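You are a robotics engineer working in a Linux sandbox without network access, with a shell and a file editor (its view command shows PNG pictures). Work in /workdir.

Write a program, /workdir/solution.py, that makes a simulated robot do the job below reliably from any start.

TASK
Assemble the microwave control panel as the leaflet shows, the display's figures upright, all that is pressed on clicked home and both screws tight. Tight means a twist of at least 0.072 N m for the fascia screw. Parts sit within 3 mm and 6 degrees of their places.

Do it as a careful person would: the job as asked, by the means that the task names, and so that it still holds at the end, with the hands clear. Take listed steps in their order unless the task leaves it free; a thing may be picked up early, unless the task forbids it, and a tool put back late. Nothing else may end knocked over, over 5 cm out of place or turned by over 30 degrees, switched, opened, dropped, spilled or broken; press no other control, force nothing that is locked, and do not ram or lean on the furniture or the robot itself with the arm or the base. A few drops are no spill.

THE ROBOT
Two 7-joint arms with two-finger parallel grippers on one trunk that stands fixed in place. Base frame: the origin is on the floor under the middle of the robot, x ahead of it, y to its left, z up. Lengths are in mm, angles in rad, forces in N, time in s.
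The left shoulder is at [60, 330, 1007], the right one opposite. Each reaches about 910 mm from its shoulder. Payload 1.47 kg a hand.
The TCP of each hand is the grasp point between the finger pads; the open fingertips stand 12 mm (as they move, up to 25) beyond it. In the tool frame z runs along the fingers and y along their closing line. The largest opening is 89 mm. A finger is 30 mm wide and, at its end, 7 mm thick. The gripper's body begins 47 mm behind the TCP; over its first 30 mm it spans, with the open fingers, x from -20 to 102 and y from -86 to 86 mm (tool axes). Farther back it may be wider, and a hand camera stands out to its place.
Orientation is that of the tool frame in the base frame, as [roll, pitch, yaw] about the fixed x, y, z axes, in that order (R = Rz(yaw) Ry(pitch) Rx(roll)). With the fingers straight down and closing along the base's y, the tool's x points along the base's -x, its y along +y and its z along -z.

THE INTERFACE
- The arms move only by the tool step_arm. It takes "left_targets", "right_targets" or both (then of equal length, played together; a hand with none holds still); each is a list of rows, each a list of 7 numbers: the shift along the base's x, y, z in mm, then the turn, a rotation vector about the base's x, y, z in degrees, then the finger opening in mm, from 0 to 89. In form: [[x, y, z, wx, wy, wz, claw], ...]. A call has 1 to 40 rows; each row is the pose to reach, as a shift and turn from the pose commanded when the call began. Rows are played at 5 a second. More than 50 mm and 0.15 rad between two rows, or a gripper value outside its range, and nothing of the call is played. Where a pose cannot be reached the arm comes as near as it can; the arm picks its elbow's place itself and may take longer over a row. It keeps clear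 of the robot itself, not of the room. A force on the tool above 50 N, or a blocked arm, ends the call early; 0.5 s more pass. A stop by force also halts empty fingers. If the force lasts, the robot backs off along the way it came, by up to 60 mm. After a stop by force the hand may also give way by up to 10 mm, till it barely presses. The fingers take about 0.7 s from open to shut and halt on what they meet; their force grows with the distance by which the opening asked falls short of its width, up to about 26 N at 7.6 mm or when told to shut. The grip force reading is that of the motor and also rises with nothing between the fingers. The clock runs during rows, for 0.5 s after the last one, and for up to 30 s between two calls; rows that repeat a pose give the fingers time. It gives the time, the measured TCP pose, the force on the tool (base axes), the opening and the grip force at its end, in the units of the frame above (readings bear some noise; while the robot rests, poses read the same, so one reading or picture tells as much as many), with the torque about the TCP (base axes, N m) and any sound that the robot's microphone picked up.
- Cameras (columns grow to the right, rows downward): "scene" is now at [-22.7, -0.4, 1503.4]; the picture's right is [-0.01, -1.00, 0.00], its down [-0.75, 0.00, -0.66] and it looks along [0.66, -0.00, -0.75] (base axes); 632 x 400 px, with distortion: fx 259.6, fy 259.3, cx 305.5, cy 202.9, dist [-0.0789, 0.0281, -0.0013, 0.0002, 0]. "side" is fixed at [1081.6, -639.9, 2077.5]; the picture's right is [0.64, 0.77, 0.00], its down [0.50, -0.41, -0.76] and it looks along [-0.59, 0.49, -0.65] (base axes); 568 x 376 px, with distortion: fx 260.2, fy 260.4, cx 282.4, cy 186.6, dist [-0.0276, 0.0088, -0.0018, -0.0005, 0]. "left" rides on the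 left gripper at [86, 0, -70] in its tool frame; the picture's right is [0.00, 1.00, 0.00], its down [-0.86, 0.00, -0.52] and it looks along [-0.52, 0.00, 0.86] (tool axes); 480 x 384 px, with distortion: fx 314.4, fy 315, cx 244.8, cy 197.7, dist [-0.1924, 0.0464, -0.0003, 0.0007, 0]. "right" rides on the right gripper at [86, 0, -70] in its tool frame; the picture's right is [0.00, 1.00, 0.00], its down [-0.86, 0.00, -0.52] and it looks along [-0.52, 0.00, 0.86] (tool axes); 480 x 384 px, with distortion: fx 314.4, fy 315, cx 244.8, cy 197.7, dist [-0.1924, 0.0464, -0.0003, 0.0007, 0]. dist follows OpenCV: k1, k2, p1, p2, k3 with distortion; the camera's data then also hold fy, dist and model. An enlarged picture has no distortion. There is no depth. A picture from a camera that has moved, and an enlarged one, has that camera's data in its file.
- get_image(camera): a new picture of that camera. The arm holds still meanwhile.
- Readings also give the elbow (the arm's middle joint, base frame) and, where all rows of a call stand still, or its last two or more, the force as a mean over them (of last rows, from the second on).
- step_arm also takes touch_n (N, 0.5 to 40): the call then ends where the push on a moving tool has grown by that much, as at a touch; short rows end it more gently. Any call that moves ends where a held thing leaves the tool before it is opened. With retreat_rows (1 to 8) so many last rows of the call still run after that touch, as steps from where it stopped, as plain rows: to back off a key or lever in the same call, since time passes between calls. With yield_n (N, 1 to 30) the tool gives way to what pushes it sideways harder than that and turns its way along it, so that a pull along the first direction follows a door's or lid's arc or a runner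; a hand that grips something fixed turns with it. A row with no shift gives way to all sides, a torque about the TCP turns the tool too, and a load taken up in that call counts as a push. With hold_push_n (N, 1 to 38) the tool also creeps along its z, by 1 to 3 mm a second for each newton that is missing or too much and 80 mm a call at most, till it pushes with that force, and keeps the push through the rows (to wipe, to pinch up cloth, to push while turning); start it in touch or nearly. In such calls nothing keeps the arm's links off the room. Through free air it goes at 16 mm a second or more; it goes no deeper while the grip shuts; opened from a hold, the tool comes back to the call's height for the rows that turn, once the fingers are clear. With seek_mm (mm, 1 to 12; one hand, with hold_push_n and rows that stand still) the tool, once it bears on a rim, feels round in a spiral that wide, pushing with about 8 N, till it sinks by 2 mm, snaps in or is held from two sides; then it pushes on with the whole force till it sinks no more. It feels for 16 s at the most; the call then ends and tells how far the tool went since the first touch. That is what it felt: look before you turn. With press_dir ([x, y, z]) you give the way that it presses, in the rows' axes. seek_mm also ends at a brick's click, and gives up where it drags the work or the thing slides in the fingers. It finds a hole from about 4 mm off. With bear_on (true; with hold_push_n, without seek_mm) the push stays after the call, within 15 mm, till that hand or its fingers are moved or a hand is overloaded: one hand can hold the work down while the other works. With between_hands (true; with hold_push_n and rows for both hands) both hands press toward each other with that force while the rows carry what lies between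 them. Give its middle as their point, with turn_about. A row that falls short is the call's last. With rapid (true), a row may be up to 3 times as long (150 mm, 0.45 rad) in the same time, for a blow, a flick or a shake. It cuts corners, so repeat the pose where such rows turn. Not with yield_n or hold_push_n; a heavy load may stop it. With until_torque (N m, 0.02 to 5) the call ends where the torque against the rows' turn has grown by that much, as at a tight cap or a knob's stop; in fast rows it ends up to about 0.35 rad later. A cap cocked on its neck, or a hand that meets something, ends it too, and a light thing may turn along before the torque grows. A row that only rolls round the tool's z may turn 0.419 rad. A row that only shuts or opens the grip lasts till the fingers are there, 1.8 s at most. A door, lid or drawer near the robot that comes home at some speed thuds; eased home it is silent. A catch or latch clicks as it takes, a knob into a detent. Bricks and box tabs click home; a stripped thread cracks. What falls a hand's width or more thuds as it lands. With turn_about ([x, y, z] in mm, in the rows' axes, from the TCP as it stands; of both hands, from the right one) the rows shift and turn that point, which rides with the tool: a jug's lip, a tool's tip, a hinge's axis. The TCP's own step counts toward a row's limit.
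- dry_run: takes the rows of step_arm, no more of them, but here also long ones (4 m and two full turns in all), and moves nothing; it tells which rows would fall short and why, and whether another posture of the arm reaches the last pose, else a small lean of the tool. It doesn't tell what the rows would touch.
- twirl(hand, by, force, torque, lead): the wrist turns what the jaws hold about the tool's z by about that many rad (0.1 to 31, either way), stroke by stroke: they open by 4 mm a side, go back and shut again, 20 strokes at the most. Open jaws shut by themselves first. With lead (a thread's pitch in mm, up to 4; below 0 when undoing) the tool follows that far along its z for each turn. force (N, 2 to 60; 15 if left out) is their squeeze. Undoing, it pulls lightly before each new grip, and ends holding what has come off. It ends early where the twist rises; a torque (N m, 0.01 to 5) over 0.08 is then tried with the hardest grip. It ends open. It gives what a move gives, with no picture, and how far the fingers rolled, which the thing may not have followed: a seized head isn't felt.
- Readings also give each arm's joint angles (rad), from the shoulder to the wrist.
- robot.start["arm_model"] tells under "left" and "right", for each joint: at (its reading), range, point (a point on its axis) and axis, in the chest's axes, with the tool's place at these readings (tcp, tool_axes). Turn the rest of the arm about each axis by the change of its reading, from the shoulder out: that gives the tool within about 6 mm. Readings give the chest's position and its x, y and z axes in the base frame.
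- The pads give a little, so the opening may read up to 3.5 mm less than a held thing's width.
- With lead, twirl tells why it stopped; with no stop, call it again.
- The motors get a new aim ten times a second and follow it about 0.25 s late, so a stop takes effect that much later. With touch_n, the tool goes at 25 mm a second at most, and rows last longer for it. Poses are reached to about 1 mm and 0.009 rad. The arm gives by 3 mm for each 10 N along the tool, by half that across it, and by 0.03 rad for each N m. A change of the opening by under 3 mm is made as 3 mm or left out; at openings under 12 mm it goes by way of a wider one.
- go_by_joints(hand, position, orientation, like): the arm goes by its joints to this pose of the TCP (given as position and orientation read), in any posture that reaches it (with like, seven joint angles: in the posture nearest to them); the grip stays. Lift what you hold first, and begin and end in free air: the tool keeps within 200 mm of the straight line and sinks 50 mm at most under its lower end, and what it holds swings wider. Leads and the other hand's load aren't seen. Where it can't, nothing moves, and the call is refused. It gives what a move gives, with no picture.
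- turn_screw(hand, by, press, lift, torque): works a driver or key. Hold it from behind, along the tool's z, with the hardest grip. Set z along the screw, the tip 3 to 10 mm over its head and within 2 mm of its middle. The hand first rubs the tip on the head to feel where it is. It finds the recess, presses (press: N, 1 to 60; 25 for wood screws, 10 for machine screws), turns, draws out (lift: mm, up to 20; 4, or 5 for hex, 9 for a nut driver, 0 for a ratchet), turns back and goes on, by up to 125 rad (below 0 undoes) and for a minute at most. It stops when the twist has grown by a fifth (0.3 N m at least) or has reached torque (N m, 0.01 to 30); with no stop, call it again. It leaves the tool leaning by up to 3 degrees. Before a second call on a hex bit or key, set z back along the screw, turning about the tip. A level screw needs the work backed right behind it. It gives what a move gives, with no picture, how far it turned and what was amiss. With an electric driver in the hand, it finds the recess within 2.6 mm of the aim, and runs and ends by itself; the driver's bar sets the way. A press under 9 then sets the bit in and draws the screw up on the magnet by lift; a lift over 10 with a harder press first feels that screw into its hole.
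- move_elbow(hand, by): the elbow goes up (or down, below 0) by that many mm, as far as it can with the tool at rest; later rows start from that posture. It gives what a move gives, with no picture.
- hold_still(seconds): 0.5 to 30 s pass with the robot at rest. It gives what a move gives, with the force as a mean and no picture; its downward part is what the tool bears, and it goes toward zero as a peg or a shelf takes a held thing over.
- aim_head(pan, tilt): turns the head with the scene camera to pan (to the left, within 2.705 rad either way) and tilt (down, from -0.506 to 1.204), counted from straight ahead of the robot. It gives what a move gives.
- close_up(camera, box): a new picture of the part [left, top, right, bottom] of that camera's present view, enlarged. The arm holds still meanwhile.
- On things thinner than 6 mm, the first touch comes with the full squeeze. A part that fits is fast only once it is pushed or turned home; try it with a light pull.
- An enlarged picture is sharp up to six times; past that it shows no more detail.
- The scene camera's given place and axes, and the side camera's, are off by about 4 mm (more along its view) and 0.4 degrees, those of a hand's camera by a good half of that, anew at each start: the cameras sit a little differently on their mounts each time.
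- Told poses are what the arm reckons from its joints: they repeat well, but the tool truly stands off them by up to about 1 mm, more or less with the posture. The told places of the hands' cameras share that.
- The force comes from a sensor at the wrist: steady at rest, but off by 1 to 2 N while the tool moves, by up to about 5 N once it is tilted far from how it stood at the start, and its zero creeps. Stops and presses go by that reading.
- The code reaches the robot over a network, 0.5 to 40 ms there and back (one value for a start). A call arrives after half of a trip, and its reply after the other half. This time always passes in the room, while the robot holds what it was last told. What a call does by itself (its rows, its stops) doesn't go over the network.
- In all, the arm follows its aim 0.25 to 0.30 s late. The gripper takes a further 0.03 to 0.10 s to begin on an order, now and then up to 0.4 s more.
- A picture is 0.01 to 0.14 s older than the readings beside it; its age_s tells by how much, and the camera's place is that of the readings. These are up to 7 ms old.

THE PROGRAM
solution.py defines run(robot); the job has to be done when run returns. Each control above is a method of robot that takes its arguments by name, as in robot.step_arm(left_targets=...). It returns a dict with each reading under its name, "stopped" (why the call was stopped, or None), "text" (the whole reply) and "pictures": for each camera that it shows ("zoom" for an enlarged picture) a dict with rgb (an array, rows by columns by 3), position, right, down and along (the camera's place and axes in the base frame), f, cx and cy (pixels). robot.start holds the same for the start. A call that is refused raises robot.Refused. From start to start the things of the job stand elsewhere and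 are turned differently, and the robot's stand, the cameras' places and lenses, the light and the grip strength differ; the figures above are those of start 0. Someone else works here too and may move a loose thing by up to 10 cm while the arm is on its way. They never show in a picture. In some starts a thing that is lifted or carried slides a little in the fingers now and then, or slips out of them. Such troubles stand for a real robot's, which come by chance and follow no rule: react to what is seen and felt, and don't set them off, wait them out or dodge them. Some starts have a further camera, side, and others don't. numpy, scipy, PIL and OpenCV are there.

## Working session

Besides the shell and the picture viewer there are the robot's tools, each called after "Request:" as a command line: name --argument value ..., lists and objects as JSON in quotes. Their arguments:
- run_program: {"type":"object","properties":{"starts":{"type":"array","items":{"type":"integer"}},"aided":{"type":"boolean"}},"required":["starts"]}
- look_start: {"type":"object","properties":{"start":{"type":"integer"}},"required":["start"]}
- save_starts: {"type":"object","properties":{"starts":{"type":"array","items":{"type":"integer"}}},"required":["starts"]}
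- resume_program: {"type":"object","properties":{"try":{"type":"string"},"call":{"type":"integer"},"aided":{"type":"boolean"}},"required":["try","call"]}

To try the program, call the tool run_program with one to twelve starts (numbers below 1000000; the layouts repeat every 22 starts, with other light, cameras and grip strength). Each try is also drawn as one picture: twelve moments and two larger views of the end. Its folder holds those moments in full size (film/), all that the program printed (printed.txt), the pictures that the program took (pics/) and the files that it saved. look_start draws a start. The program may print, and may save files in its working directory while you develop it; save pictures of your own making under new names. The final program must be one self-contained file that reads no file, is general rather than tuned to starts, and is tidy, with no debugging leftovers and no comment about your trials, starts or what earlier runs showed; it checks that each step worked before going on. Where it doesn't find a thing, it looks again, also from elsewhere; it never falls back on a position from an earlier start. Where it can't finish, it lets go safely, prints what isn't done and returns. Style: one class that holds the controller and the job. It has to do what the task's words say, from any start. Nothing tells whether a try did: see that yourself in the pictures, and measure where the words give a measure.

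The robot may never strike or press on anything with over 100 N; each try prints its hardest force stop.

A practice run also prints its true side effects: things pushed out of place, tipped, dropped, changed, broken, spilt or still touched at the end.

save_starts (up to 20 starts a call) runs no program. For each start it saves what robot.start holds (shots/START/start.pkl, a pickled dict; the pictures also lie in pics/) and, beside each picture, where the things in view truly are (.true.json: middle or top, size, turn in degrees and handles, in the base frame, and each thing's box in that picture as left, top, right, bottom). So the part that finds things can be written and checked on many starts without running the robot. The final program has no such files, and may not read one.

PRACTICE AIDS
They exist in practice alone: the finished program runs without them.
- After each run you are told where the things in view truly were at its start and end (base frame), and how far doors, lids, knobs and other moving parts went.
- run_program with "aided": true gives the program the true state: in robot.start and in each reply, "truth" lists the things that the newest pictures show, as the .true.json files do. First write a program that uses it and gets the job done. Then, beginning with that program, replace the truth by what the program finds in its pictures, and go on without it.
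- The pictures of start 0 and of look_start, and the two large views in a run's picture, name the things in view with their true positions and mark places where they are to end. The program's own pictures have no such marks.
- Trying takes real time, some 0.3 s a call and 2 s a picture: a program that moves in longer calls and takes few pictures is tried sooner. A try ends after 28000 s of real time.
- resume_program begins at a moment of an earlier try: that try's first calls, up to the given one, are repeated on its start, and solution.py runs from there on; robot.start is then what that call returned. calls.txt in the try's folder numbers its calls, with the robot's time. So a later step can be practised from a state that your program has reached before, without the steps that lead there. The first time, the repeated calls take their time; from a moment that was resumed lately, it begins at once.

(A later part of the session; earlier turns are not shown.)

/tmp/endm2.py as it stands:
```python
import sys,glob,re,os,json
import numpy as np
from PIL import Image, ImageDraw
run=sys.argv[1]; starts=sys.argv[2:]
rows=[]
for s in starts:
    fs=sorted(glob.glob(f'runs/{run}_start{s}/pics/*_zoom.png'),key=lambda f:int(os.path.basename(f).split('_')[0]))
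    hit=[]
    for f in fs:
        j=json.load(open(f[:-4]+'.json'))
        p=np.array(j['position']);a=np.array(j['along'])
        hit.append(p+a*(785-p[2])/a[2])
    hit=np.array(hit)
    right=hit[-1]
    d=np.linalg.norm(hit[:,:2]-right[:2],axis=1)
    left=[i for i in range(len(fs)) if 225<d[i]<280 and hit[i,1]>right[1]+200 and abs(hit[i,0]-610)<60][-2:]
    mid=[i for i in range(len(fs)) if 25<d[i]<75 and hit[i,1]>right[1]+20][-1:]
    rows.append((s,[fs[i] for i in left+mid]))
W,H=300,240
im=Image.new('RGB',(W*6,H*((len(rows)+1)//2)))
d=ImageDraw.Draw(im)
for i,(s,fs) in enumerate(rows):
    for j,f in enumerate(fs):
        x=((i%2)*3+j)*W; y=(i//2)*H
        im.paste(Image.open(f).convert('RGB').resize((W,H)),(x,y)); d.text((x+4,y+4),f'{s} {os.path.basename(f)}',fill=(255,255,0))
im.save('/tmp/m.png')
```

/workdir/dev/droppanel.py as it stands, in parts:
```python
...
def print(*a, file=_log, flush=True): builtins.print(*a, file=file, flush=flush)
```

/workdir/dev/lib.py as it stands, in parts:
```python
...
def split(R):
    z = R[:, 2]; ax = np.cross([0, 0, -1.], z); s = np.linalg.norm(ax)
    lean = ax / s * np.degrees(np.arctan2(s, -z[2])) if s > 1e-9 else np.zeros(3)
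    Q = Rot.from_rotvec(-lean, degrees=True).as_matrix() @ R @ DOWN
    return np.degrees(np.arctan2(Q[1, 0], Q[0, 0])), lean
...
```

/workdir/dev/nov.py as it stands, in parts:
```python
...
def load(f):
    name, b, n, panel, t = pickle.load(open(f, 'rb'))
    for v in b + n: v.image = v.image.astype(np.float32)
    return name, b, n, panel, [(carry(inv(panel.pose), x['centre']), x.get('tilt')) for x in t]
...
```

Request:
run_program --starts '[234,235,236,237,238,239,240,241,242,243]'

```text
start 234: the program ran to its end; ended at 1385 s after 956 calls; force stops 0; side effects: none; picture: runs/111_start234/film.png
truly, at the start (base frame, mm): panel housing middle [606.0, 15.0, 759.0], turned -100.0 degrees; panel circuit board middle [730.0, -7.0, 768.0], turned -97.0 degrees; panel fascia middle [827.0, -21.0, 755.0], turned -95.0 degrees; display module middle [537.0, 283.0, 751.0], turned -121.0 degrees; plug-in relay middle [770.0, 232.0, 748.0], turned -87.0 degrees; plug-in relay middle [623.0, 338.0, 748.0], turned -66.0 degrees; buzzer middle [676.0, 359.0, 747.0], turned -125.0 degrees; blue panel button middle [554.0, -218.0, 746.0], turned -95.0 degrees; yellow panel button middle [624.0, -202.0, 746.0], turned -95.0 degrees; white panel button middle [568.0, -287.0, 746.0], turned -68.0 degrees; red panel button middle [696.0, -216.0, 746.0], turned -85.0 degrees; green panel button middle [653.0, -242.0, 746.0], turned -72.0 degrees; panel knob middle [730.0, 227.0, 748.0], turned -96.0 degrees; panel knob middle [662.0, 232.0, 748.0], turned -66.0 degrees; fascia screw middle [750.0, -192.0, 757.0], turned -90.0 degrees; fascia screw middle [750.0, -228.0, 757.0], turned -90.0 degrees
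truly, at the end (base frame, mm): panel housing middle [606.0, 15.0, 759.0], turned -100.0 degrees; panel circuit board middle [606.0, 16.0, 774.0], turned -100.0 degrees; panel fascia middle [606.0, 16.0, 767.0], turned -100.0 degrees; display module middle [618.0, 85.0, 769.0], turned -100.0 degrees; plug-in relay middle [604.0, -53.0, 767.0], turned -100.0 degrees; plug-in relay middle [611.0, -16.0, 767.0], turned -100.0 degrees; buzzer middle [599.0, -88.0, 765.0], turned -121.0 degrees; yellow panel button middle [592.0, 6.0, 789.0], turned -45.0 degrees; white panel button middle [587.0, -19.0, 789.0], turned -4.0 degrees; red panel button middle [582.0, -45.0, 789.0], turned -36.0 degrees; green panel button middle [578.0, -70.0, 789.0], turned -21.0 degrees; panel knob middle [583.0, -108.0, 792.0], turned -136.0 degrees; panel knob middle [629.0, 140.0, 792.0], turned -61.0 degrees; fascia screw middle [634.0, 171.0, 777.0], turned -95.0 degrees; fascia screw middle [577.0, -140.0, 777.0], turned -117.0 degrees
The panel is assembled.

start 235: the program ran to its end; ended at 1354 s after 952 calls; force stops 0; side effects: none; picture: runs/111_start235/film.png
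truly, at the start (base frame, mm): panel housing middle [608.0, 29.0, 759.0], turned -103.0 degrees; panel circuit board middle [758.0, 6.0, 768.0], turned -90.0 degrees; panel fascia middle [847.0, 67.0, 755.0], turned -85.0 degrees; display module middle [588.0, 342.0, 751.0], turned -109.0 degrees; plug-in relay middle [704.0, 245.0, 748.0], turned -79.0 degrees; plug-in relay middle [699.0, 355.0, 748.0], turned -59.0 degrees; buzzer middle [756.0, 369.0, 747.0], turned -115.0 degrees; blue panel button middle [568.0, -221.0, 746.0], turned -93.0 degrees; yellow panel button middle [603.0, -206.0, 746.0], turned -67.0 degrees; white panel button middle [517.0, -199.0, 746.0], turned -83.0 degrees; red panel button middle [640.0, -188.0, 746.0], turned -109.0 degrees; green panel button middle [528.0, -253.0, 746.0], turned -128.0 degrees; panel knob middle [755.0, 225.0, 748.0], turned -75.0 degrees; panel knob middle [821.0, 315.0, 748.0], turned -86.0 degrees; fascia screw middle [734.0, -199.0, 757.0], turned -116.0 degrees; fascia screw middle [718.0, -231.0, 757.0], turned -116.0 degrees
truly, at the end (base frame, mm): panel housing middle [608.0, 29.0, 759.0], turned -104.0 degrees; panel circuit board middle [607.0, 29.0, 774.0], turned -104.0 degrees; panel fascia middle [607.0, 29.0, 767.0], turned -104.0 degrees; display module middle [624.0, 97.0, 769.0], turned -104.0 degrees; plug-in relay middle [602.0, -39.0, 767.0], turned -104.0 degrees; plug-in relay middle [611.0, -2.0, 767.0], turned -104.0 degrees; buzzer middle [595.0, -74.0, 765.0], turned -114.0 degrees; blue panel button middle [599.0, 46.0, 789.0], turned -76.0 degrees; yellow panel button middle [593.0, 20.0, 789.0], turned -20.0 degrees; white panel button middle [587.0, -5.0, 789.0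], turned -21.0 degrees; red panel button middle [581.0, -30.0, 789.0], turned -63.0 degrees; green panel button middle [575.0, -55.0, 789.0], turned -81.0 degrees; panel knob middle [637.0, 152.0, 792.0], turned -73.0 degrees; panel knob middle [578.0, -93.0, 792.0], turned -129.0 degrees; fascia screw middle [571.0, -124.0, 777.0], turned -132.0 degrees; fascia screw middle [645.0, 183.0, 777.0], turned -99.0 degrees
The panel is assembled.

start 236: the program ran to its end; ended at 1419 s after 953 calls; force stops 0; side effects: none; picture: runs/111_start236/film.png
truly, at the start (base frame, mm): panel housing middle [605.0, 22.0, 759.0], turned -98.0 degrees; panel circuit board middle [720.0, 94.0, 768.0], turned -90.0 degrees; panel fascia middle [823.0, -22.0, 755.0], turned -87.0 degrees; display module middle [605.0, 311.0, 751.0], turned -105.0 degrees; plug-in relay middle [776.0, 247.0, 748.0], turned -79.0 degrees; plug-in relay middle [716.0, 330.0, 748.0], turned -97.0 degrees; buzzer middle [723.0, 417.0, 747.0], turned -73.0 degrees; blue panel button middle [778.0, -245.0, 746.0], turned -107.0 degrees; yellow panel button middle [521.0, -108.0, 746.0], turned -74.0 degrees; white panel button middle [665.0, -329.0, 746.0], turned -114.0 degrees; red panel button middle [568.0, -196.0, 746.0], turned -101.0 degrees; green panel button middle [524.0, -193.0, 746.0], turned -111.0 degrees; panel knob middle [648.0, 238.0, 748.0], turned -101.0 degrees; panel knob middle [813.0, 379.0, 748.0], turned -82.0 degrees; fascia screw middle [739.0, -149.0, 757.0], turned -117.0 degrees; fascia screw middle [723.0, -181.0, 757.0], turned -117.0 degrees
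truly, at the end (base frame, mm): panel housing middle [605.0, 22.0, 759.0], turned -98.0 degrees; panel circuit board middle [605.0, 22.0, 774.0], turned -98.0 degrees; panel fascia middle [605.0, 23.0, 767.0], turned -98.0 degrees; display module middle [614.0, 92.0, 769.0], turned -98.0 degrees; plug-in relay middle [607.0, -47.0, 767.0], turned -98.0 degrees; plug-in relay middle [612.0, -9.0, 767.0], turned -97.0 degrees; buzzer middle [603.0, -81.0, 765.0], turned -79.0 degrees; blue panel button middle [595.0, 38.0, 789.0], turned -69.0 degrees; yellow panel button middle [591.0, 12.0, 789.0], turned -20.0 degrees; white panel button middle [588.0, -14.0, 789.0], turned -47.0 degrees; red panel button middle [585.0, -40.0, 789.0], turned -50.0 degrees; green panel button middle [581.0, -65.0, 789.0], turned -58.0 degrees; panel knob middle [588.0, -103.0, 792.0], turned -138.0 degrees; panel knob middle [621.0, 147.0, 792.0], turned -89.0 degrees; fascia screw middle [626.0, 179.0, 777.0], turned -141.0 degrees; fascia screw middle [584.0, -134.0, 777.0], turned -145.0 degrees
The panel is assembled.

start 237: the program ran to its end; ended at 1401 s after 977 calls; force stops 0; side effects: none; picture: runs/111_start237/film.png
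truly, at the start (base frame, mm): panel housing middle [601.0, 34.0, 759.0], turned -79.0 degrees; panel circuit board middle [732.0, 78.0, 768.0], turned -96.0 degrees; panel fascia middle [822.0, 81.0, 755.0], turned -92.0 degrees; display module middle [614.0, 340.0, 751.0], turned -125.0 degrees; plug-in relay middle [682.0, 265.0, 748.0], turned -101.0 degrees; plug-in relay middle [616.0, 242.0, 748.0], turned -87.0 degrees; buzzer middle [559.0, 348.0, 747.0], turned -58.0 degrees; blue panel button middle [711.0, -161.0, 746.0], turned -117.0 degrees; yellow panel button middle [554.0, -172.0, 746.0], turned -55.0 degrees; white panel button middle [741.0, -262.0, 746.0], turned -129.0 degrees; red panel button middle [606.0, -187.0, 746.0], turned -62.0 degrees; green panel button middle [631.0, -279.0, 746.0], turned -122.0 degrees; panel knob middle [773.0, 298.0, 748.0], turned -76.0 degrees; panel knob middle [841.0, 379.0, 748.0], turned -123.0 degrees; fascia screw middle [759.0, -178.0, 757.0], turned -87.0 degrees; fascia screw middle [760.0, -214.0, 757.0], turned -87.0 degrees
truly, at the end (base frame, mm): panel housing middle [601.0, 34.0, 759.0], turned -79.0 degrees; panel circuit board middle [601.0, 34.0, 774.0], turned -79.0 degrees; panel fascia middle [600.0, 34.0, 767.0], turned -79.0 degrees; display module middle [587.0, 103.0, 769.0], turned -79.0 degrees; plug-in relay middle [624.0, -31.0, 767.0], turned -79.0 degrees; plug-in relay middle [617.0, 7.0, 767.0], turned -79.0 degrees; buzzer middle [632.0, -65.0, 765.0], turned -32.0 degrees; blue panel button middle [586.0, 45.0, 789.0], turned -126.0 degrees; yellow panel button middle [591.0, 20.0, 789.0], turned -75.0 degrees; white panel button middle [596.0, -6.0, 789.0], turned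 -43.0 degrees; red panel button middle [601.0, -31.0, 789.0], turned 9.0 degrees; green panel button middle [606.0, -57.0, 789.0], turned -36.0 degrees; panel knob middle [577.0, 158.0, 792.0], turned -111.0 degrees; panel knob middle [624.0, -90.0, 792.0], turned -158.0 degrees; fascia screw middle [571.0, 189.0, 777.0], turned -96.0 degrees; fascia screw middle [631.0, -121.0, 777.0], turned -94.0 degrees
Try 1 to click button 1 on failed: the fingers did not get the blue button.
The panel is assembled.

start 238: the program ran to its end; ended at 1409 s after 954 calls; force stops 0; side effects: none; picture: runs/111_start238/film.png
truly, at the start (base frame, mm): panel housing middle [607.0, 73.0, 759.0], turned -88.0 degrees; panel circuit board middle [735.0, 40.0, 768.0], turned -85.0 degrees; panel fascia middle [851.0, -31.0, 755.0], turned -96.0 degrees; display module middle [647.0, 335.0, 751.0], turned -98.0 degrees; plug-in relay middle [678.0, 215.0, 748.0], turned -104.0 degrees; plug-in relay middle [589.0, 378.0, 748.0], turned -81.0 degrees; buzzer middle [689.0, 317.0, 747.0], turned -55.0 degrees; blue panel button middle [725.0, -239.0, 746.0], turned -108.0 degrees; yellow panel button middle [551.0, -140.0, 746.0], turned -72.0 degrees; white panel button middle [558.0, -254.0, 746.0], turned -76.0 degrees; red panel button middle [679.0, -193.0, 746.0], turned -110.0 degrees; green panel button middle [685.0, -140.0, 746.0], turned -77.0 degrees; panel knob middle [875.0, 233.0, 748.0], turned -100.0 degrees; panel knob middle [734.0, 337.0, 748.0], turned -88.0 degrees; fascia screw middle [739.0, -147.0, 757.0], turned -62.0 degrees; fascia screw middle [756.0, -179.0, 757.0], turned -62.0 degrees
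truly, at the end (base frame, mm): panel housing middle [607.0, 72.0, 759.0], turned -88.0 degrees; panel circuit board middle [607.0, 72.0, 774.0], turned -88.0 degrees; panel fascia middle [607.0, 72.0, 767.0], turned -88.0 degrees; display module middle [604.0, 142.0, 769.0], turned -88.0 degrees; plug-in relay middle [620.0, 4.0, 767.0], turned -88.0 degrees; plug-in relay middle [619.0, 42.0, 767.0], turned -88.0 degrees; buzzer middle [622.0, -31.0, 765.0], turned -38.0 degrees; blue panel button middle [594.0, 86.0, 789.0], turned -92.0 degrees; yellow panel button middle [595.0, 60.0, 789.0], turned -9.0 degrees; white panel button middle [596.0, 34.0, 789.0], turned -14.0 degrees; red panel button middle [597.0, 8.0, 789.0], turned -48.0 degrees; green panel button middle [598.0, -18.0, 789.0], turned -16.0 degrees; panel knob middle [611.0, -54.0, 792.0], turned -128.0 degrees; panel knob middle [602.0, 198.0, 792.0], turned -85.0 degrees; fascia screw middle [601.0, 230.0, 777.0], turned -52.0 degrees; fascia screw middle [613.0, -86.0, 777.0], turned -87.0 degrees
The panel is assembled.

start 239: the program ran to its end; ended at 1417 s after 988 calls; force stops 0; side effects: none; picture: runs/111_start239/film.png
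truly, at the start (base frame, mm): panel housing middle [602.0, 35.0, 759.0], turned -84.0 degrees; panel circuit board middle [715.0, 9.0, 768.0], turned -82.0 degrees; panel fascia middle [811.0, 80.0, 755.0], turned -90.0 degrees; display module middle [581.0, 267.0, 751.0], turned -94.0 degrees; plug-in relay middle [726.0, 221.0, 748.0], turned -53.0 degrees; plug-in relay middle [719.0, 286.0, 748.0], turned -82.0 degrees; buzzer middle [804.0, 374.0, 747.0], turned -120.0 degrees; blue panel button middle [571.0, -274.0, 746.0], turned -110.0 degrees; yellow panel button middle [548.0, -184.0, 746.0], turned -119.0 degrees; white panel button middle [626.0, -174.0, 746.0], turned -123.0 degrees; red panel button middle [650.0, -235.0, 746.0], turned -90.0 degrees; green panel button middle [678.0, -204.0, 746.0], turned -99.0 degrees; panel knob middle [771.0, 289.0, 748.0], turned -108.0 degrees; panel knob middle [641.0, 420.0, 748.0], turned -120.0 degrees; fascia screw middle [723.0, -179.0, 757.0], turned -84.0 degrees; fascia screw middle [727.0, -215.0, 757.0], turned -84.0 degrees
truly, at the end (base frame, mm): panel housing middle [601.0, 35.0, 759.0], turned -84.0 degrees; panel circuit board middle [601.0, 35.0, 774.0], turned -84.0 degrees; panel fascia middle [602.0, 35.0, 767.0], turned -84.0 degrees; display module middle [594.0, 104.0, 769.0], turned -84.0 degrees; plug-in relay middle [619.0, -32.0, 767.0], turned -84.0 degrees; plug-in relay middle [615.0, 6.0, 767.0], turned -84.0 degrees; buzzer middle [624.0, -67.0, 765.0], turned -100.0 degrees; blue panel button middle [588.0, 47.0, 789.0], turned -74.0 degrees; yellow panel button middle [590.0, 21.0, 789.0], turned -143.0 degrees; white panel button middle [593.0, -4.0, 789.0], turned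 -58.0 degrees; red panel button middle [596.0, -30.0, 789.0], turned -24.0 degrees; green panel button middle [598.0, -56.0, 789.0], turned -33.0 degrees; panel knob middle [614.0, -91.0, 792.0], turned -147.0 degrees; panel knob middle [588.0, 160.0, 792.0], turned -174.0 degrees; fascia screw middle [585.0, 192.0, 777.0], turned -67.0 degrees; fascia screw middle [618.0, -122.0, 777.0], turned -93.0 degrees
Try 1 to click a display on failed: it is not where it was seen.
The panel is assembled.

start 240: the program ran to its end; ended at 1407 s after 956 calls; force stops 0; side effects: none; picture: runs/111_start240/film.png
truly, at the start (base frame, mm): panel housing middle [600.0, 36.0, 759.0], turned -79.0 degrees; panel circuit board middle [739.0, 58.0, 768.0], turned -98.0 degrees; panel fascia middle [836.0, 84.0, 755.0], turned -94.0 degrees; display module middle [638.0, 307.0, 751.0], turned -109.0 degrees; plug-in relay middle [741.0, 240.0, 748.0], turned -69.0 degrees; plug-in relay middle [574.0, 271.0, 748.0], turned -80.0 degrees; buzzer middle [722.0, 398.0, 747.0], turned -114.0 degrees; blue panel button middle [696.0, -129.0, 746.0], turned -87.0 degrees; yellow panel button middle [738.0, -131.0, 746.0], turned -94.0 degrees; white panel button middle [707.0, -289.0, 746.0], turned -115.0 degrees; red panel button middle [614.0, -208.0, 746.0], turned -94.0 degrees; panel knob middle [709.0, 326.0, 748.0], turned -56.0 degrees; panel knob middle [783.0, 292.0, 748.0], turned -57.0 degrees; fascia screw middle [729.0, -189.0, 757.0], turned -120.0 degrees; fascia screw middle [711.0, -220.0, 757.0], turned -120.0 degrees; failed gear motor middle [690.0, -870.0, 749.0], turned -20.0 degrees
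truly, at the end (base frame, mm): panel housing middle [600.0, 37.0, 759.0], turned -79.0 degrees; panel circuit board middle [600.0, 37.0, 774.0], turned -79.0 degrees; panel fascia middle [600.0, 37.0, 767.0], turned -79.0 degrees; display module middle [586.0, 105.0, 769.0], turned -78.0 degrees; plug-in relay middle [624.0, -28.0, 767.0], turned -79.0 degrees; plug-in relay middle [617.0, 10.0, 767.0], turned -78.0 degrees; buzzer middle [632.0, -62.0, 765.0], turned -88.0 degrees; blue panel button middle [586.0, 48.0, 789.0], turned -61.0 degrees; yellow panel button middle [591.0, 23.0, 789.0], turned -19.0 degrees; red panel button middle [601.0, -28.0, 789.0], turned -21.0 degrees; green panel button middle [606.0, -54.0, 789.0], turned -18.0 degrees; panel knob middle [575.0, 160.0, 792.0], turned -89.0 degrees; panel knob middle [625.0, -87.0, 792.0], turned -90.0 degrees; fascia screw middle [632.0, -118.0, 777.0], turned -141.0 degrees; fascia screw middle [569.0, 191.0, 777.0], turned -126.0 degrees; purple screwdriver middle [740.0, -362.0, 755.0], turned 6.0 degrees
The panel is assembled.

start 241: the program ran to its end; ended at 1363 s after 952 calls; force stops 0; side effects: none; picture: runs/111_start241/film.png
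truly, at the start (base frame, mm): panel housing middle [612.0, 23.0, 759.0], turned -83.0 degrees; panel circuit board middle [728.0, 54.0, 768.0], turned -96.0 degrees; panel fascia middle [823.0, 66.0, 755.0], turned -89.0 degrees; display module middle [581.0, 326.0, 751.0], turned -119.0 degrees; plug-in relay middle [667.0, 255.0, 748.0], turned -100.0 degrees; plug-in relay middle [714.0, 346.0, 748.0], turned -52.0 degrees; buzzer middle [640.0, 292.0, 747.0], turned -93.0 degrees; blue panel button middle [701.0, -122.0, 746.0], turned -78.0 degrees; yellow panel button middle [623.0, -204.0, 746.0], turned -111.0 degrees; white panel button middle [519.0, -322.0, 746.0], turned -90.0 degrees; red panel button middle [554.0, -223.0, 746.0], turned -68.0 degrees; green panel button middle [700.0, -286.0, 746.0], turned -70.0 degrees; panel knob middle [664.0, 341.0, 748.0], turned -59.0 degrees; panel knob middle [824.0, 368.0, 748.0], turned -75.0 degrees; fascia screw middle [713.0, -178.0, 757.0], turned -67.0 degrees; fascia screw middle [728.0, -212.0, 757.0], turned -67.0 degrees
truly, at the end (base frame, mm): panel housing middle [611.0, 23.0, 759.0], turned -83.0 degrees; panel circuit board middle [611.0, 23.0, 774.0], turned -83.0 degrees; panel fascia middle [611.0, 24.0, 767.0], turned -83.0 degrees; display module middle [603.0, 93.0, 769.0], turned -83.0 degrees; plug-in relay middle [625.0, -5.0, 767.0], turned -84.0 degrees; plug-in relay middle [630.0, -43.0, 767.0], turned -83.0 degrees; buzzer middle [635.0, -78.0, 765.0], turned -41.0 degrees; blue panel button middle [598.0, 36.0, 789.0], turned -58.0 degrees; yellow panel button middle [601.0, 10.0, 789.0], turned -41.0 degrees; red panel button middle [606.0, -42.0, 789.0], turned -1.0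 degrees; green panel button middle [609.0, -67.0, 789.0], turned 11.0 degrees; panel knob middle [597.0, 149.0, 792.0], turned -97.0 degrees; panel knob middle [625.0, -102.0, 792.0], turned -114.0 degrees; fascia screw middle [630.0, -134.0, 777.0], turned -84.0 degrees; fascia screw middle [593.0, 180.0, 777.0], turned -67.0 degrees; purple screwdriver middle [657.0, -388.0, 755.0], turned -36.0 degrees
The panel is assembled.

start 242: the program ran to its end; ended at 1361 s after 956 calls; force stops 0; side effects: none; picture: runs/111_start242/film.png
truly, at the start (base frame, mm): panel housing middle [608.0, 13.0, 759.0], turned -72.0 degrees; panel circuit board middle [741.0, 29.0, 768.0], turned -89.0 degrees; panel fascia middle [818.0, 6.0, 755.0], turned -93.0 degrees; display module middle [625.0, 312.0, 751.0], turned -60.0 degrees; plug-in relay middle [672.0, 218.0, 748.0], turned -90.0 degrees; plug-in relay middle [593.0, 395.0, 748.0], turned -120.0 degrees; buzzer middle [641.0, 413.0, 747.0], turned -75.0 degrees; blue panel button middle [744.0, -180.0, 746.0], turned -92.0 degrees; yellow panel button middle [567.0, -229.0, 746.0], turned -113.0 degrees; white panel button middle [641.0, -315.0, 746.0], turned -109.0 degrees; red panel button middle [698.0, -195.0, 746.0], turned -86.0 degrees; green panel button middle [557.0, -271.0, 746.0], turned -89.0 degrees; panel knob middle [688.0, 324.0, 748.0], turned -73.0 degrees; panel knob middle [762.0, 415.0, 748.0], turned -73.0 degrees; fascia screw middle [720.0, -250.0, 757.0], turned -116.0 degrees; fascia screw middle [705.0, -282.0, 757.0], turned -116.0 degrees
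truly, at the end (base frame, mm): panel housing middle [607.0, 13.0, 759.0], turned -71.0 degrees; panel circuit board middle [607.0, 13.0, 774.0], turned -72.0 degrees; panel fascia middle [607.0, 12.0, 767.0], turned -72.0 degrees; display module middle [585.0, 79.0, 769.0], turned -71.0 degrees; plug-in relay middle [639.0, -48.0, 767.0], turned -72.0 degrees; plug-in relay middle [627.0, -12.0, 767.0], turned -71.0 degrees; buzzer middle [651.0, -81.0, 765.0], turned -57.0 degrees; blue panel button middle [591.0, 22.0, 789.0], turned -73.0 degrees; yellow panel button middle [600.0, -2.0, 789.0], turned -20.0 degrees; red panel button middle [616.0, -52.0, 789.0], turned -8.0 degrees; green panel button middle [624.0, -76.0, 789.0], turned 5.0 degrees; panel knob middle [568.0, 132.0, 792.0], turned -100.0 degrees; panel knob middle [647.0, -107.0, 792.0], turned -115.0 degrees; fascia screw middle [657.0, -137.0, 777.0], turned -127.0 degrees; fascia screw middle [557.0, 163.0, 777.0], turned -95.0 degrees; fascia screw block middle [712.0, -266.0, 748.0], turned -116.0 degrees
The panel is assembled.

start 243: the program ran to its end; ended at 1421 s after 976 calls; force stops 0; side effects: none; picture: runs/111_start243/film.png
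truly, at the start (base frame, mm): panel housing middle [643.0, 70.0, 759.0], turned -85.0 degrees; panel circuit board middle [740.0, 50.0, 768.0], turned -90.0 degrees; panel fascia middle [822.0, 78.0, 755.0], turned -94.0 degrees; display module middle [610.0, 300.0, 751.0], turned -63.0 degrees; plug-in relay middle [678.0, 282.0, 748.0], turned -82.0 degrees; plug-in relay middle [628.0, 366.0, 748.0], turned -71.0 degrees; buzzer middle [603.0, 447.0, 747.0], turned -50.0 degrees; blue panel button middle [741.0, -251.0, 746.0], turned -63.0 degrees; yellow panel button middle [564.0, -164.0, 746.0], turned -86.0 degrees; white panel button middle [602.0, -272.0, 746.0], turned -88.0 degrees; red panel button middle [707.0, -153.0, 746.0], turned -95.0 degrees; green panel button middle [719.0, -193.0, 746.0], turned -88.0 degrees; panel knob middle [719.0, 332.0, 748.0], turned -116.0 degrees; panel knob middle [774.0, 387.0, 748.0], turned -104.0 degrees; fascia screw middle [777.0, -156.0, 757.0], turned -98.0 degrees; fascia screw middle [772.0, -192.0, 757.0], turned -98.0 degrees
truly, at the end (base frame, mm): panel housing middle [643.0, 70.0, 759.0], turned -85.0 degrees; panel circuit board middle [643.0, 70.0, 774.0], turned -85.0 degrees; panel fascia middle [643.0, 70.0, 767.0], turned -85.0 degrees; display module middle [636.0, 140.0, 769.0], turned -84.0 degrees; plug-in relay middle [660.0, 3.0, 767.0], turned -85.0 degrees; plug-in relay middle [656.0, 41.0, 767.0], turned -85.0 degrees; buzzer middle [664.0, -31.0, 765.0], turned -45.0 degrees; blue panel button middle [629.0, 83.0, 789.0], turned -28.0 degrees; yellow panel button middle [632.0, 57.0, 789.0], turned -109.0 degrees; red panel button middle [637.0, 5.0, 789.0], turned -28.0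 degrees; green panel button middle [639.0, -21.0, 789.0], turned -23.0 degrees; panel knob middle [631.0, 195.0, 792.0], turned -111.0 degrees; panel knob middle [654.0, -55.0, 792.0], turned -143.0 degrees; fascia screw middle [658.0, -87.0, 777.0], turned -113.0 degrees; fascia screw middle [628.0, 227.0, 777.0], turned -111.0 degrees; purple screwdriver middle [615.0, -378.0, 755.0], turned 14.0 degrees
Try 1 to click a relay on failed: it is not where it was seen.
The panel is assembled.
```

```bash
cd /workdir && python3 /tmp/endm2.py 111 234 235 236 237 238 239 240 241 242 243 && cp /tmp/m.png /tmp/m3.png
cat > /tmp/endm4.py <<'E'
import glob,os,json
import numpy as np
from PIL import Image, ImageDraw
def zooms(s): return sorted(glob.glob(f'runs/110_start{s}/pics/*_zoom.png'),key=lambda f:int(os.path.basename(f).split('_')[0]))
rows=[]
for s,c in ((227,(605,14)),(229,(624,23))):
    sel=[]
    for f in zooms(s):
        j=json.load(open(f[:-4]+'.json'))
        p=np.array(j['position']);a=np.array(j['along'])
        h=p+a*(765-p[2])/a[2]
        if np.hypot(*(h[:2]-c))<12 and 380<np.linalg.norm(h-p)<460: sel.append(f)
    print(s,[os.path.basename(f) for f in sel])
    rows.append(sel)
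import pickle; pickle.dump(rows,open('/tmp/rows.pkl','wb'))
E
python3 /tmp/endm4.py; cmp solution.py runs/111_start243/solution.py && cmp solution.py runs/110_start222/solution.py && echo same file
```

```text
227 ['102_zoom.png', '106_zoom.png', '149_zoom.png', '152_zoom.png', '210_zoom.png', '214_zoom.png', '269_zoom.png', '272_zoom.png', '395_zoom.png', '398_zoom.png', '438_zoom.png', '441_zoom.png', '695_zoom.png', '699_zoom.png', '737_zoom.png', '741_zoom.png', '780_zoom.png', '784_zoom.png', '823_zoom.png', '827_zoom.png', '866_zoom.png', '869_zoom.png', '909_zoom.png', '912_zoom.png', '964_zoom.png', '967_zoom.png']
229 ['101_zoom.png', '105_zoom.png', '148_zoom.png', '151_zoom.png', '207_zoom.png', '211_zoom.png', '266_zoom.png', '269_zoom.png', '299_zoom.png', '302_zoom.png', '464_zoom.png', '467_zoom.png', '509_zoom.png', '512_zoom.png', '766_zoom.png', '769_zoom.png', '808_zoom.png', '811_zoom.png', '851_zoom.png', '855_zoom.png', '893_zoom.png', '896_zoom.png', '928_zoom.png', '931_zoom.png', '977_zoom.png', '980_zoom.png', '1020_zoom.png', '1023_zoom.png', '1073_zoom.png', '1076_zoom.png']
same file
```

View /tmp/m3.png

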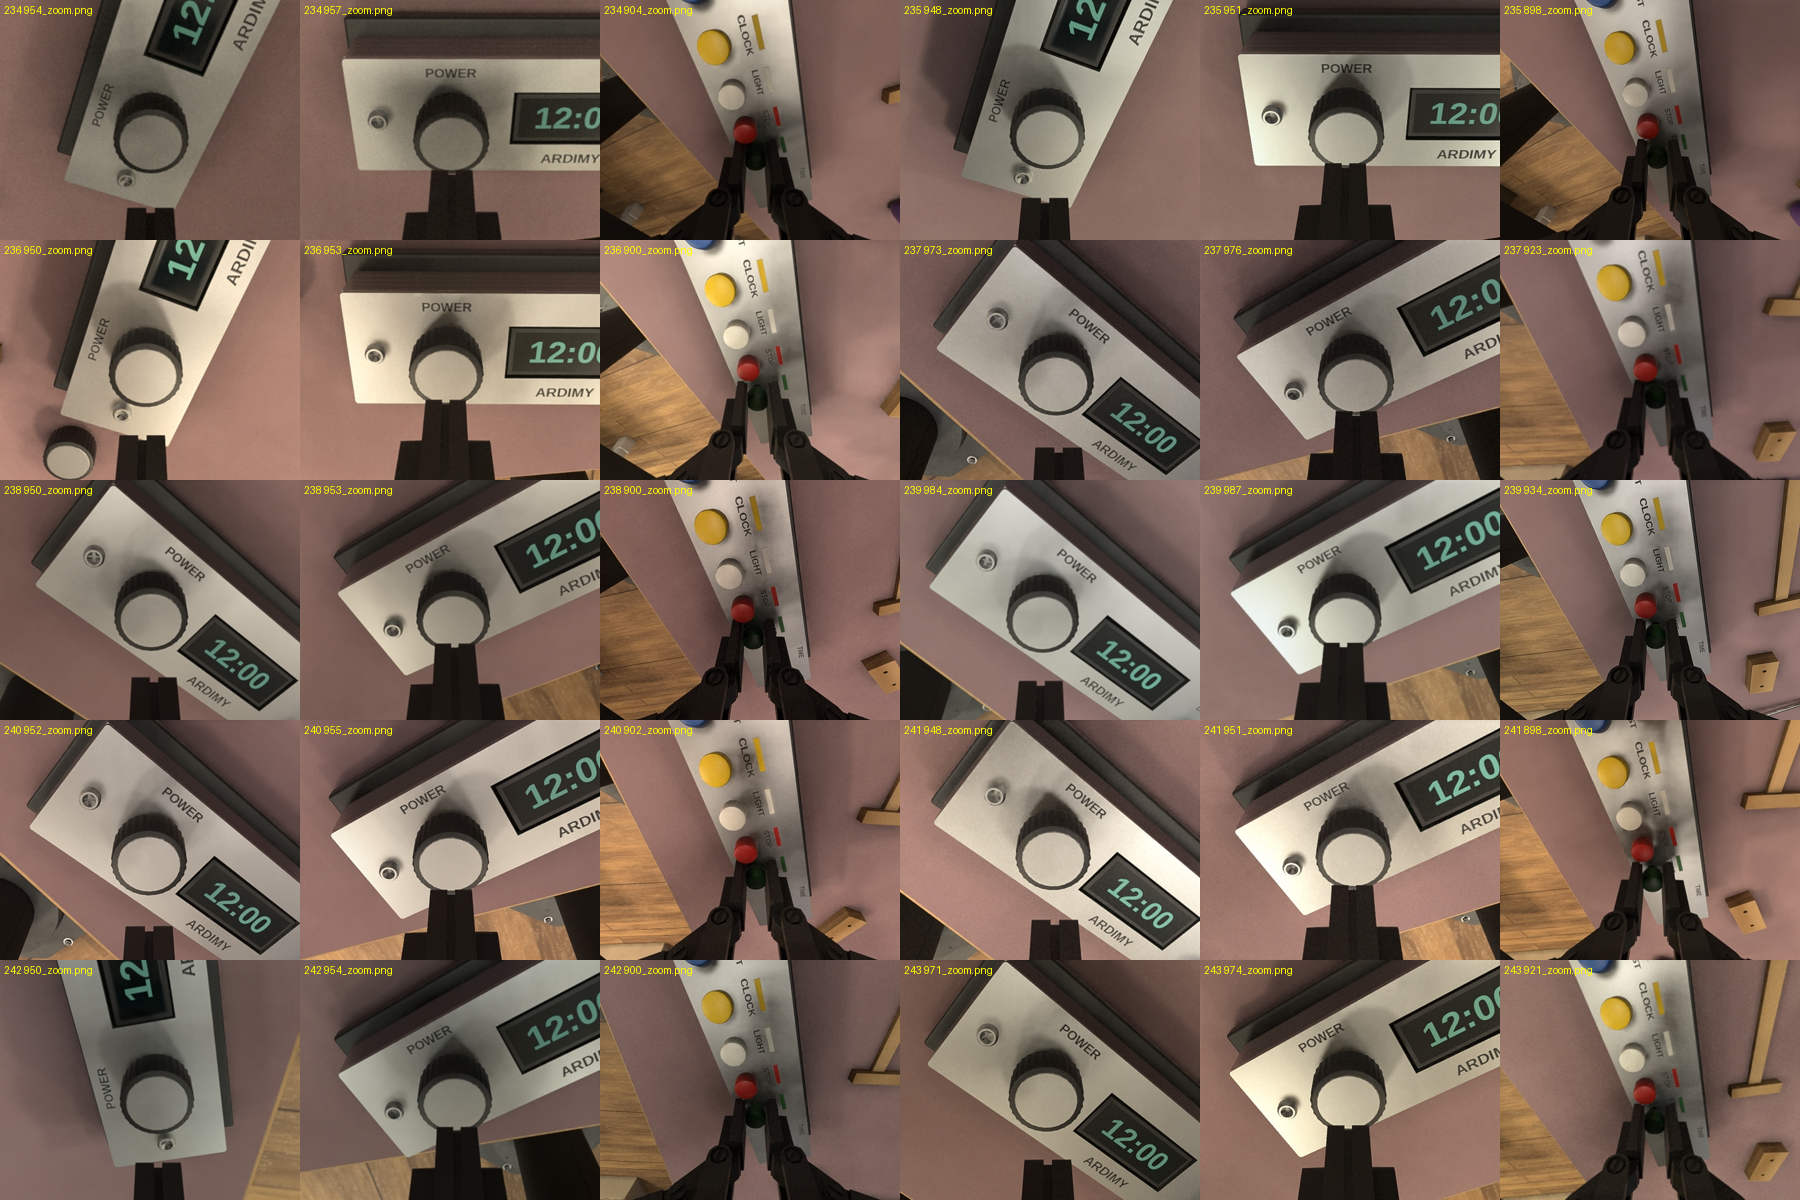

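```bash
cd /workdir && cat > /tmp/endm5.py <<'E'
import glob,os
from PIL import Image, ImageDraw
def zooms(s): return sorted(glob.glob(f'runs/110_start{s}/pics/*_zoom.png'),key=lambda f:int(os.path.basename(f).split('_')[0]))
W,H=360,288
im=Image.new('RGB',(W*5,H*2)); d=ImageDraw.Draw(im)
for r,(s,hi) in enumerate(((227,395),(229,464))):
    fs=[f for f in zooms(s) if int(os.path.basename(f).split('_')[0])<hi]
    print([os.path.basename(f).split('_')[0] for f in fs[-22:]])
    fs=[f for f in fs if int(os.path.basename(f).split('_')[0])<hi-45][-10:][::2]
    for j,f in enumerate(fs):
        im.paste(Image.open(f).convert('RGB').resize((W,H)),(j*W,r*H)); d.text((j*W+4,r*H+4),f'{s} {os.path.basename(f)}',fill=(255,255,0))
im.save('/tmp/m.png')
E
python3 /tmp/endm5.py; grep -h "^Try" runs/110_start*/printed.txt runs/111_start*/printed.txt | sed 's/.*failed: //' | sort | uniq -c; grep -l "^Try" runs/110_start*/printed.txt runs/111_start*/printed.txt | wc -l; grep -l -E "slipped|left the tool" runs/11[01]_start*/printed.txt
```

```text
['284', '288', '294', '297', '298', '302', '312', '315', '327', '328', '329', '330', '335', '338', '342', '345', '349', '353', '357', '360', '373', '374']
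['353', '358', '363', '366', '367', '371', '381', '384', '396', '397', '398', '399', '403', '406', '411', '414', '419', '422', '426', '429', '442', '443']
      5 it is not where it was seen.
      1 the fingers did not get the blue button.
      1 the fingers did not get the knob.
      1 the fingers met something over the buzzer.
      2 the left arm stopped on its way: stopped (left hand): the held thing left the tool; the commanded pose is now the measured one.
      1 the left hand met something on its way down.
      4 the part slipped out of the fingers.
10
runs/110_start223/printed.txt
runs/110_start228/printed.txt
runs/110_start229/printed.txt
runs/110_start230/printed.txt
runs/110_start232/printed.txt
```

View /tmp/m.png

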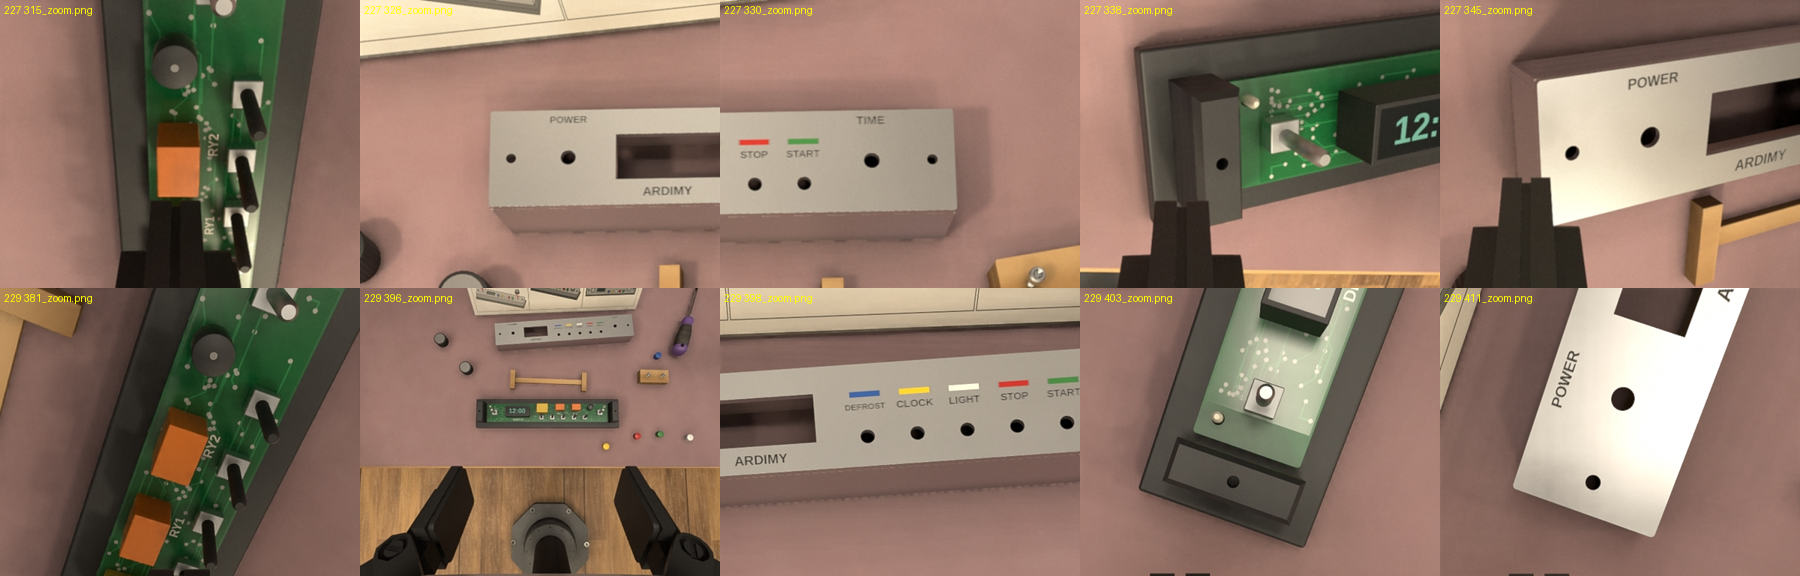

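```bash
cd /workdir && python3 -c "
from PIL import Image
im=Image.new('RGB',(960,384))
for j,n in enumerate((312,327)): im.paste(Image.open(f'runs/110_start227/pics/{n}_zoom.png').convert('RGB'),(480*j,0))
im.save('/tmp/m.png')"; cmp solution.py src/main_v17.py && python3 -c "import ast;ast.parse(open('solution.py').read());print('ok')"
```

```text
ok
```

View /tmp/m.png

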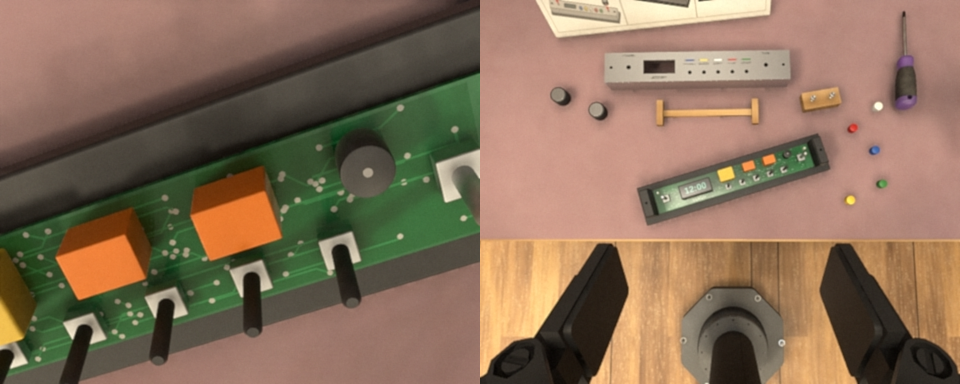

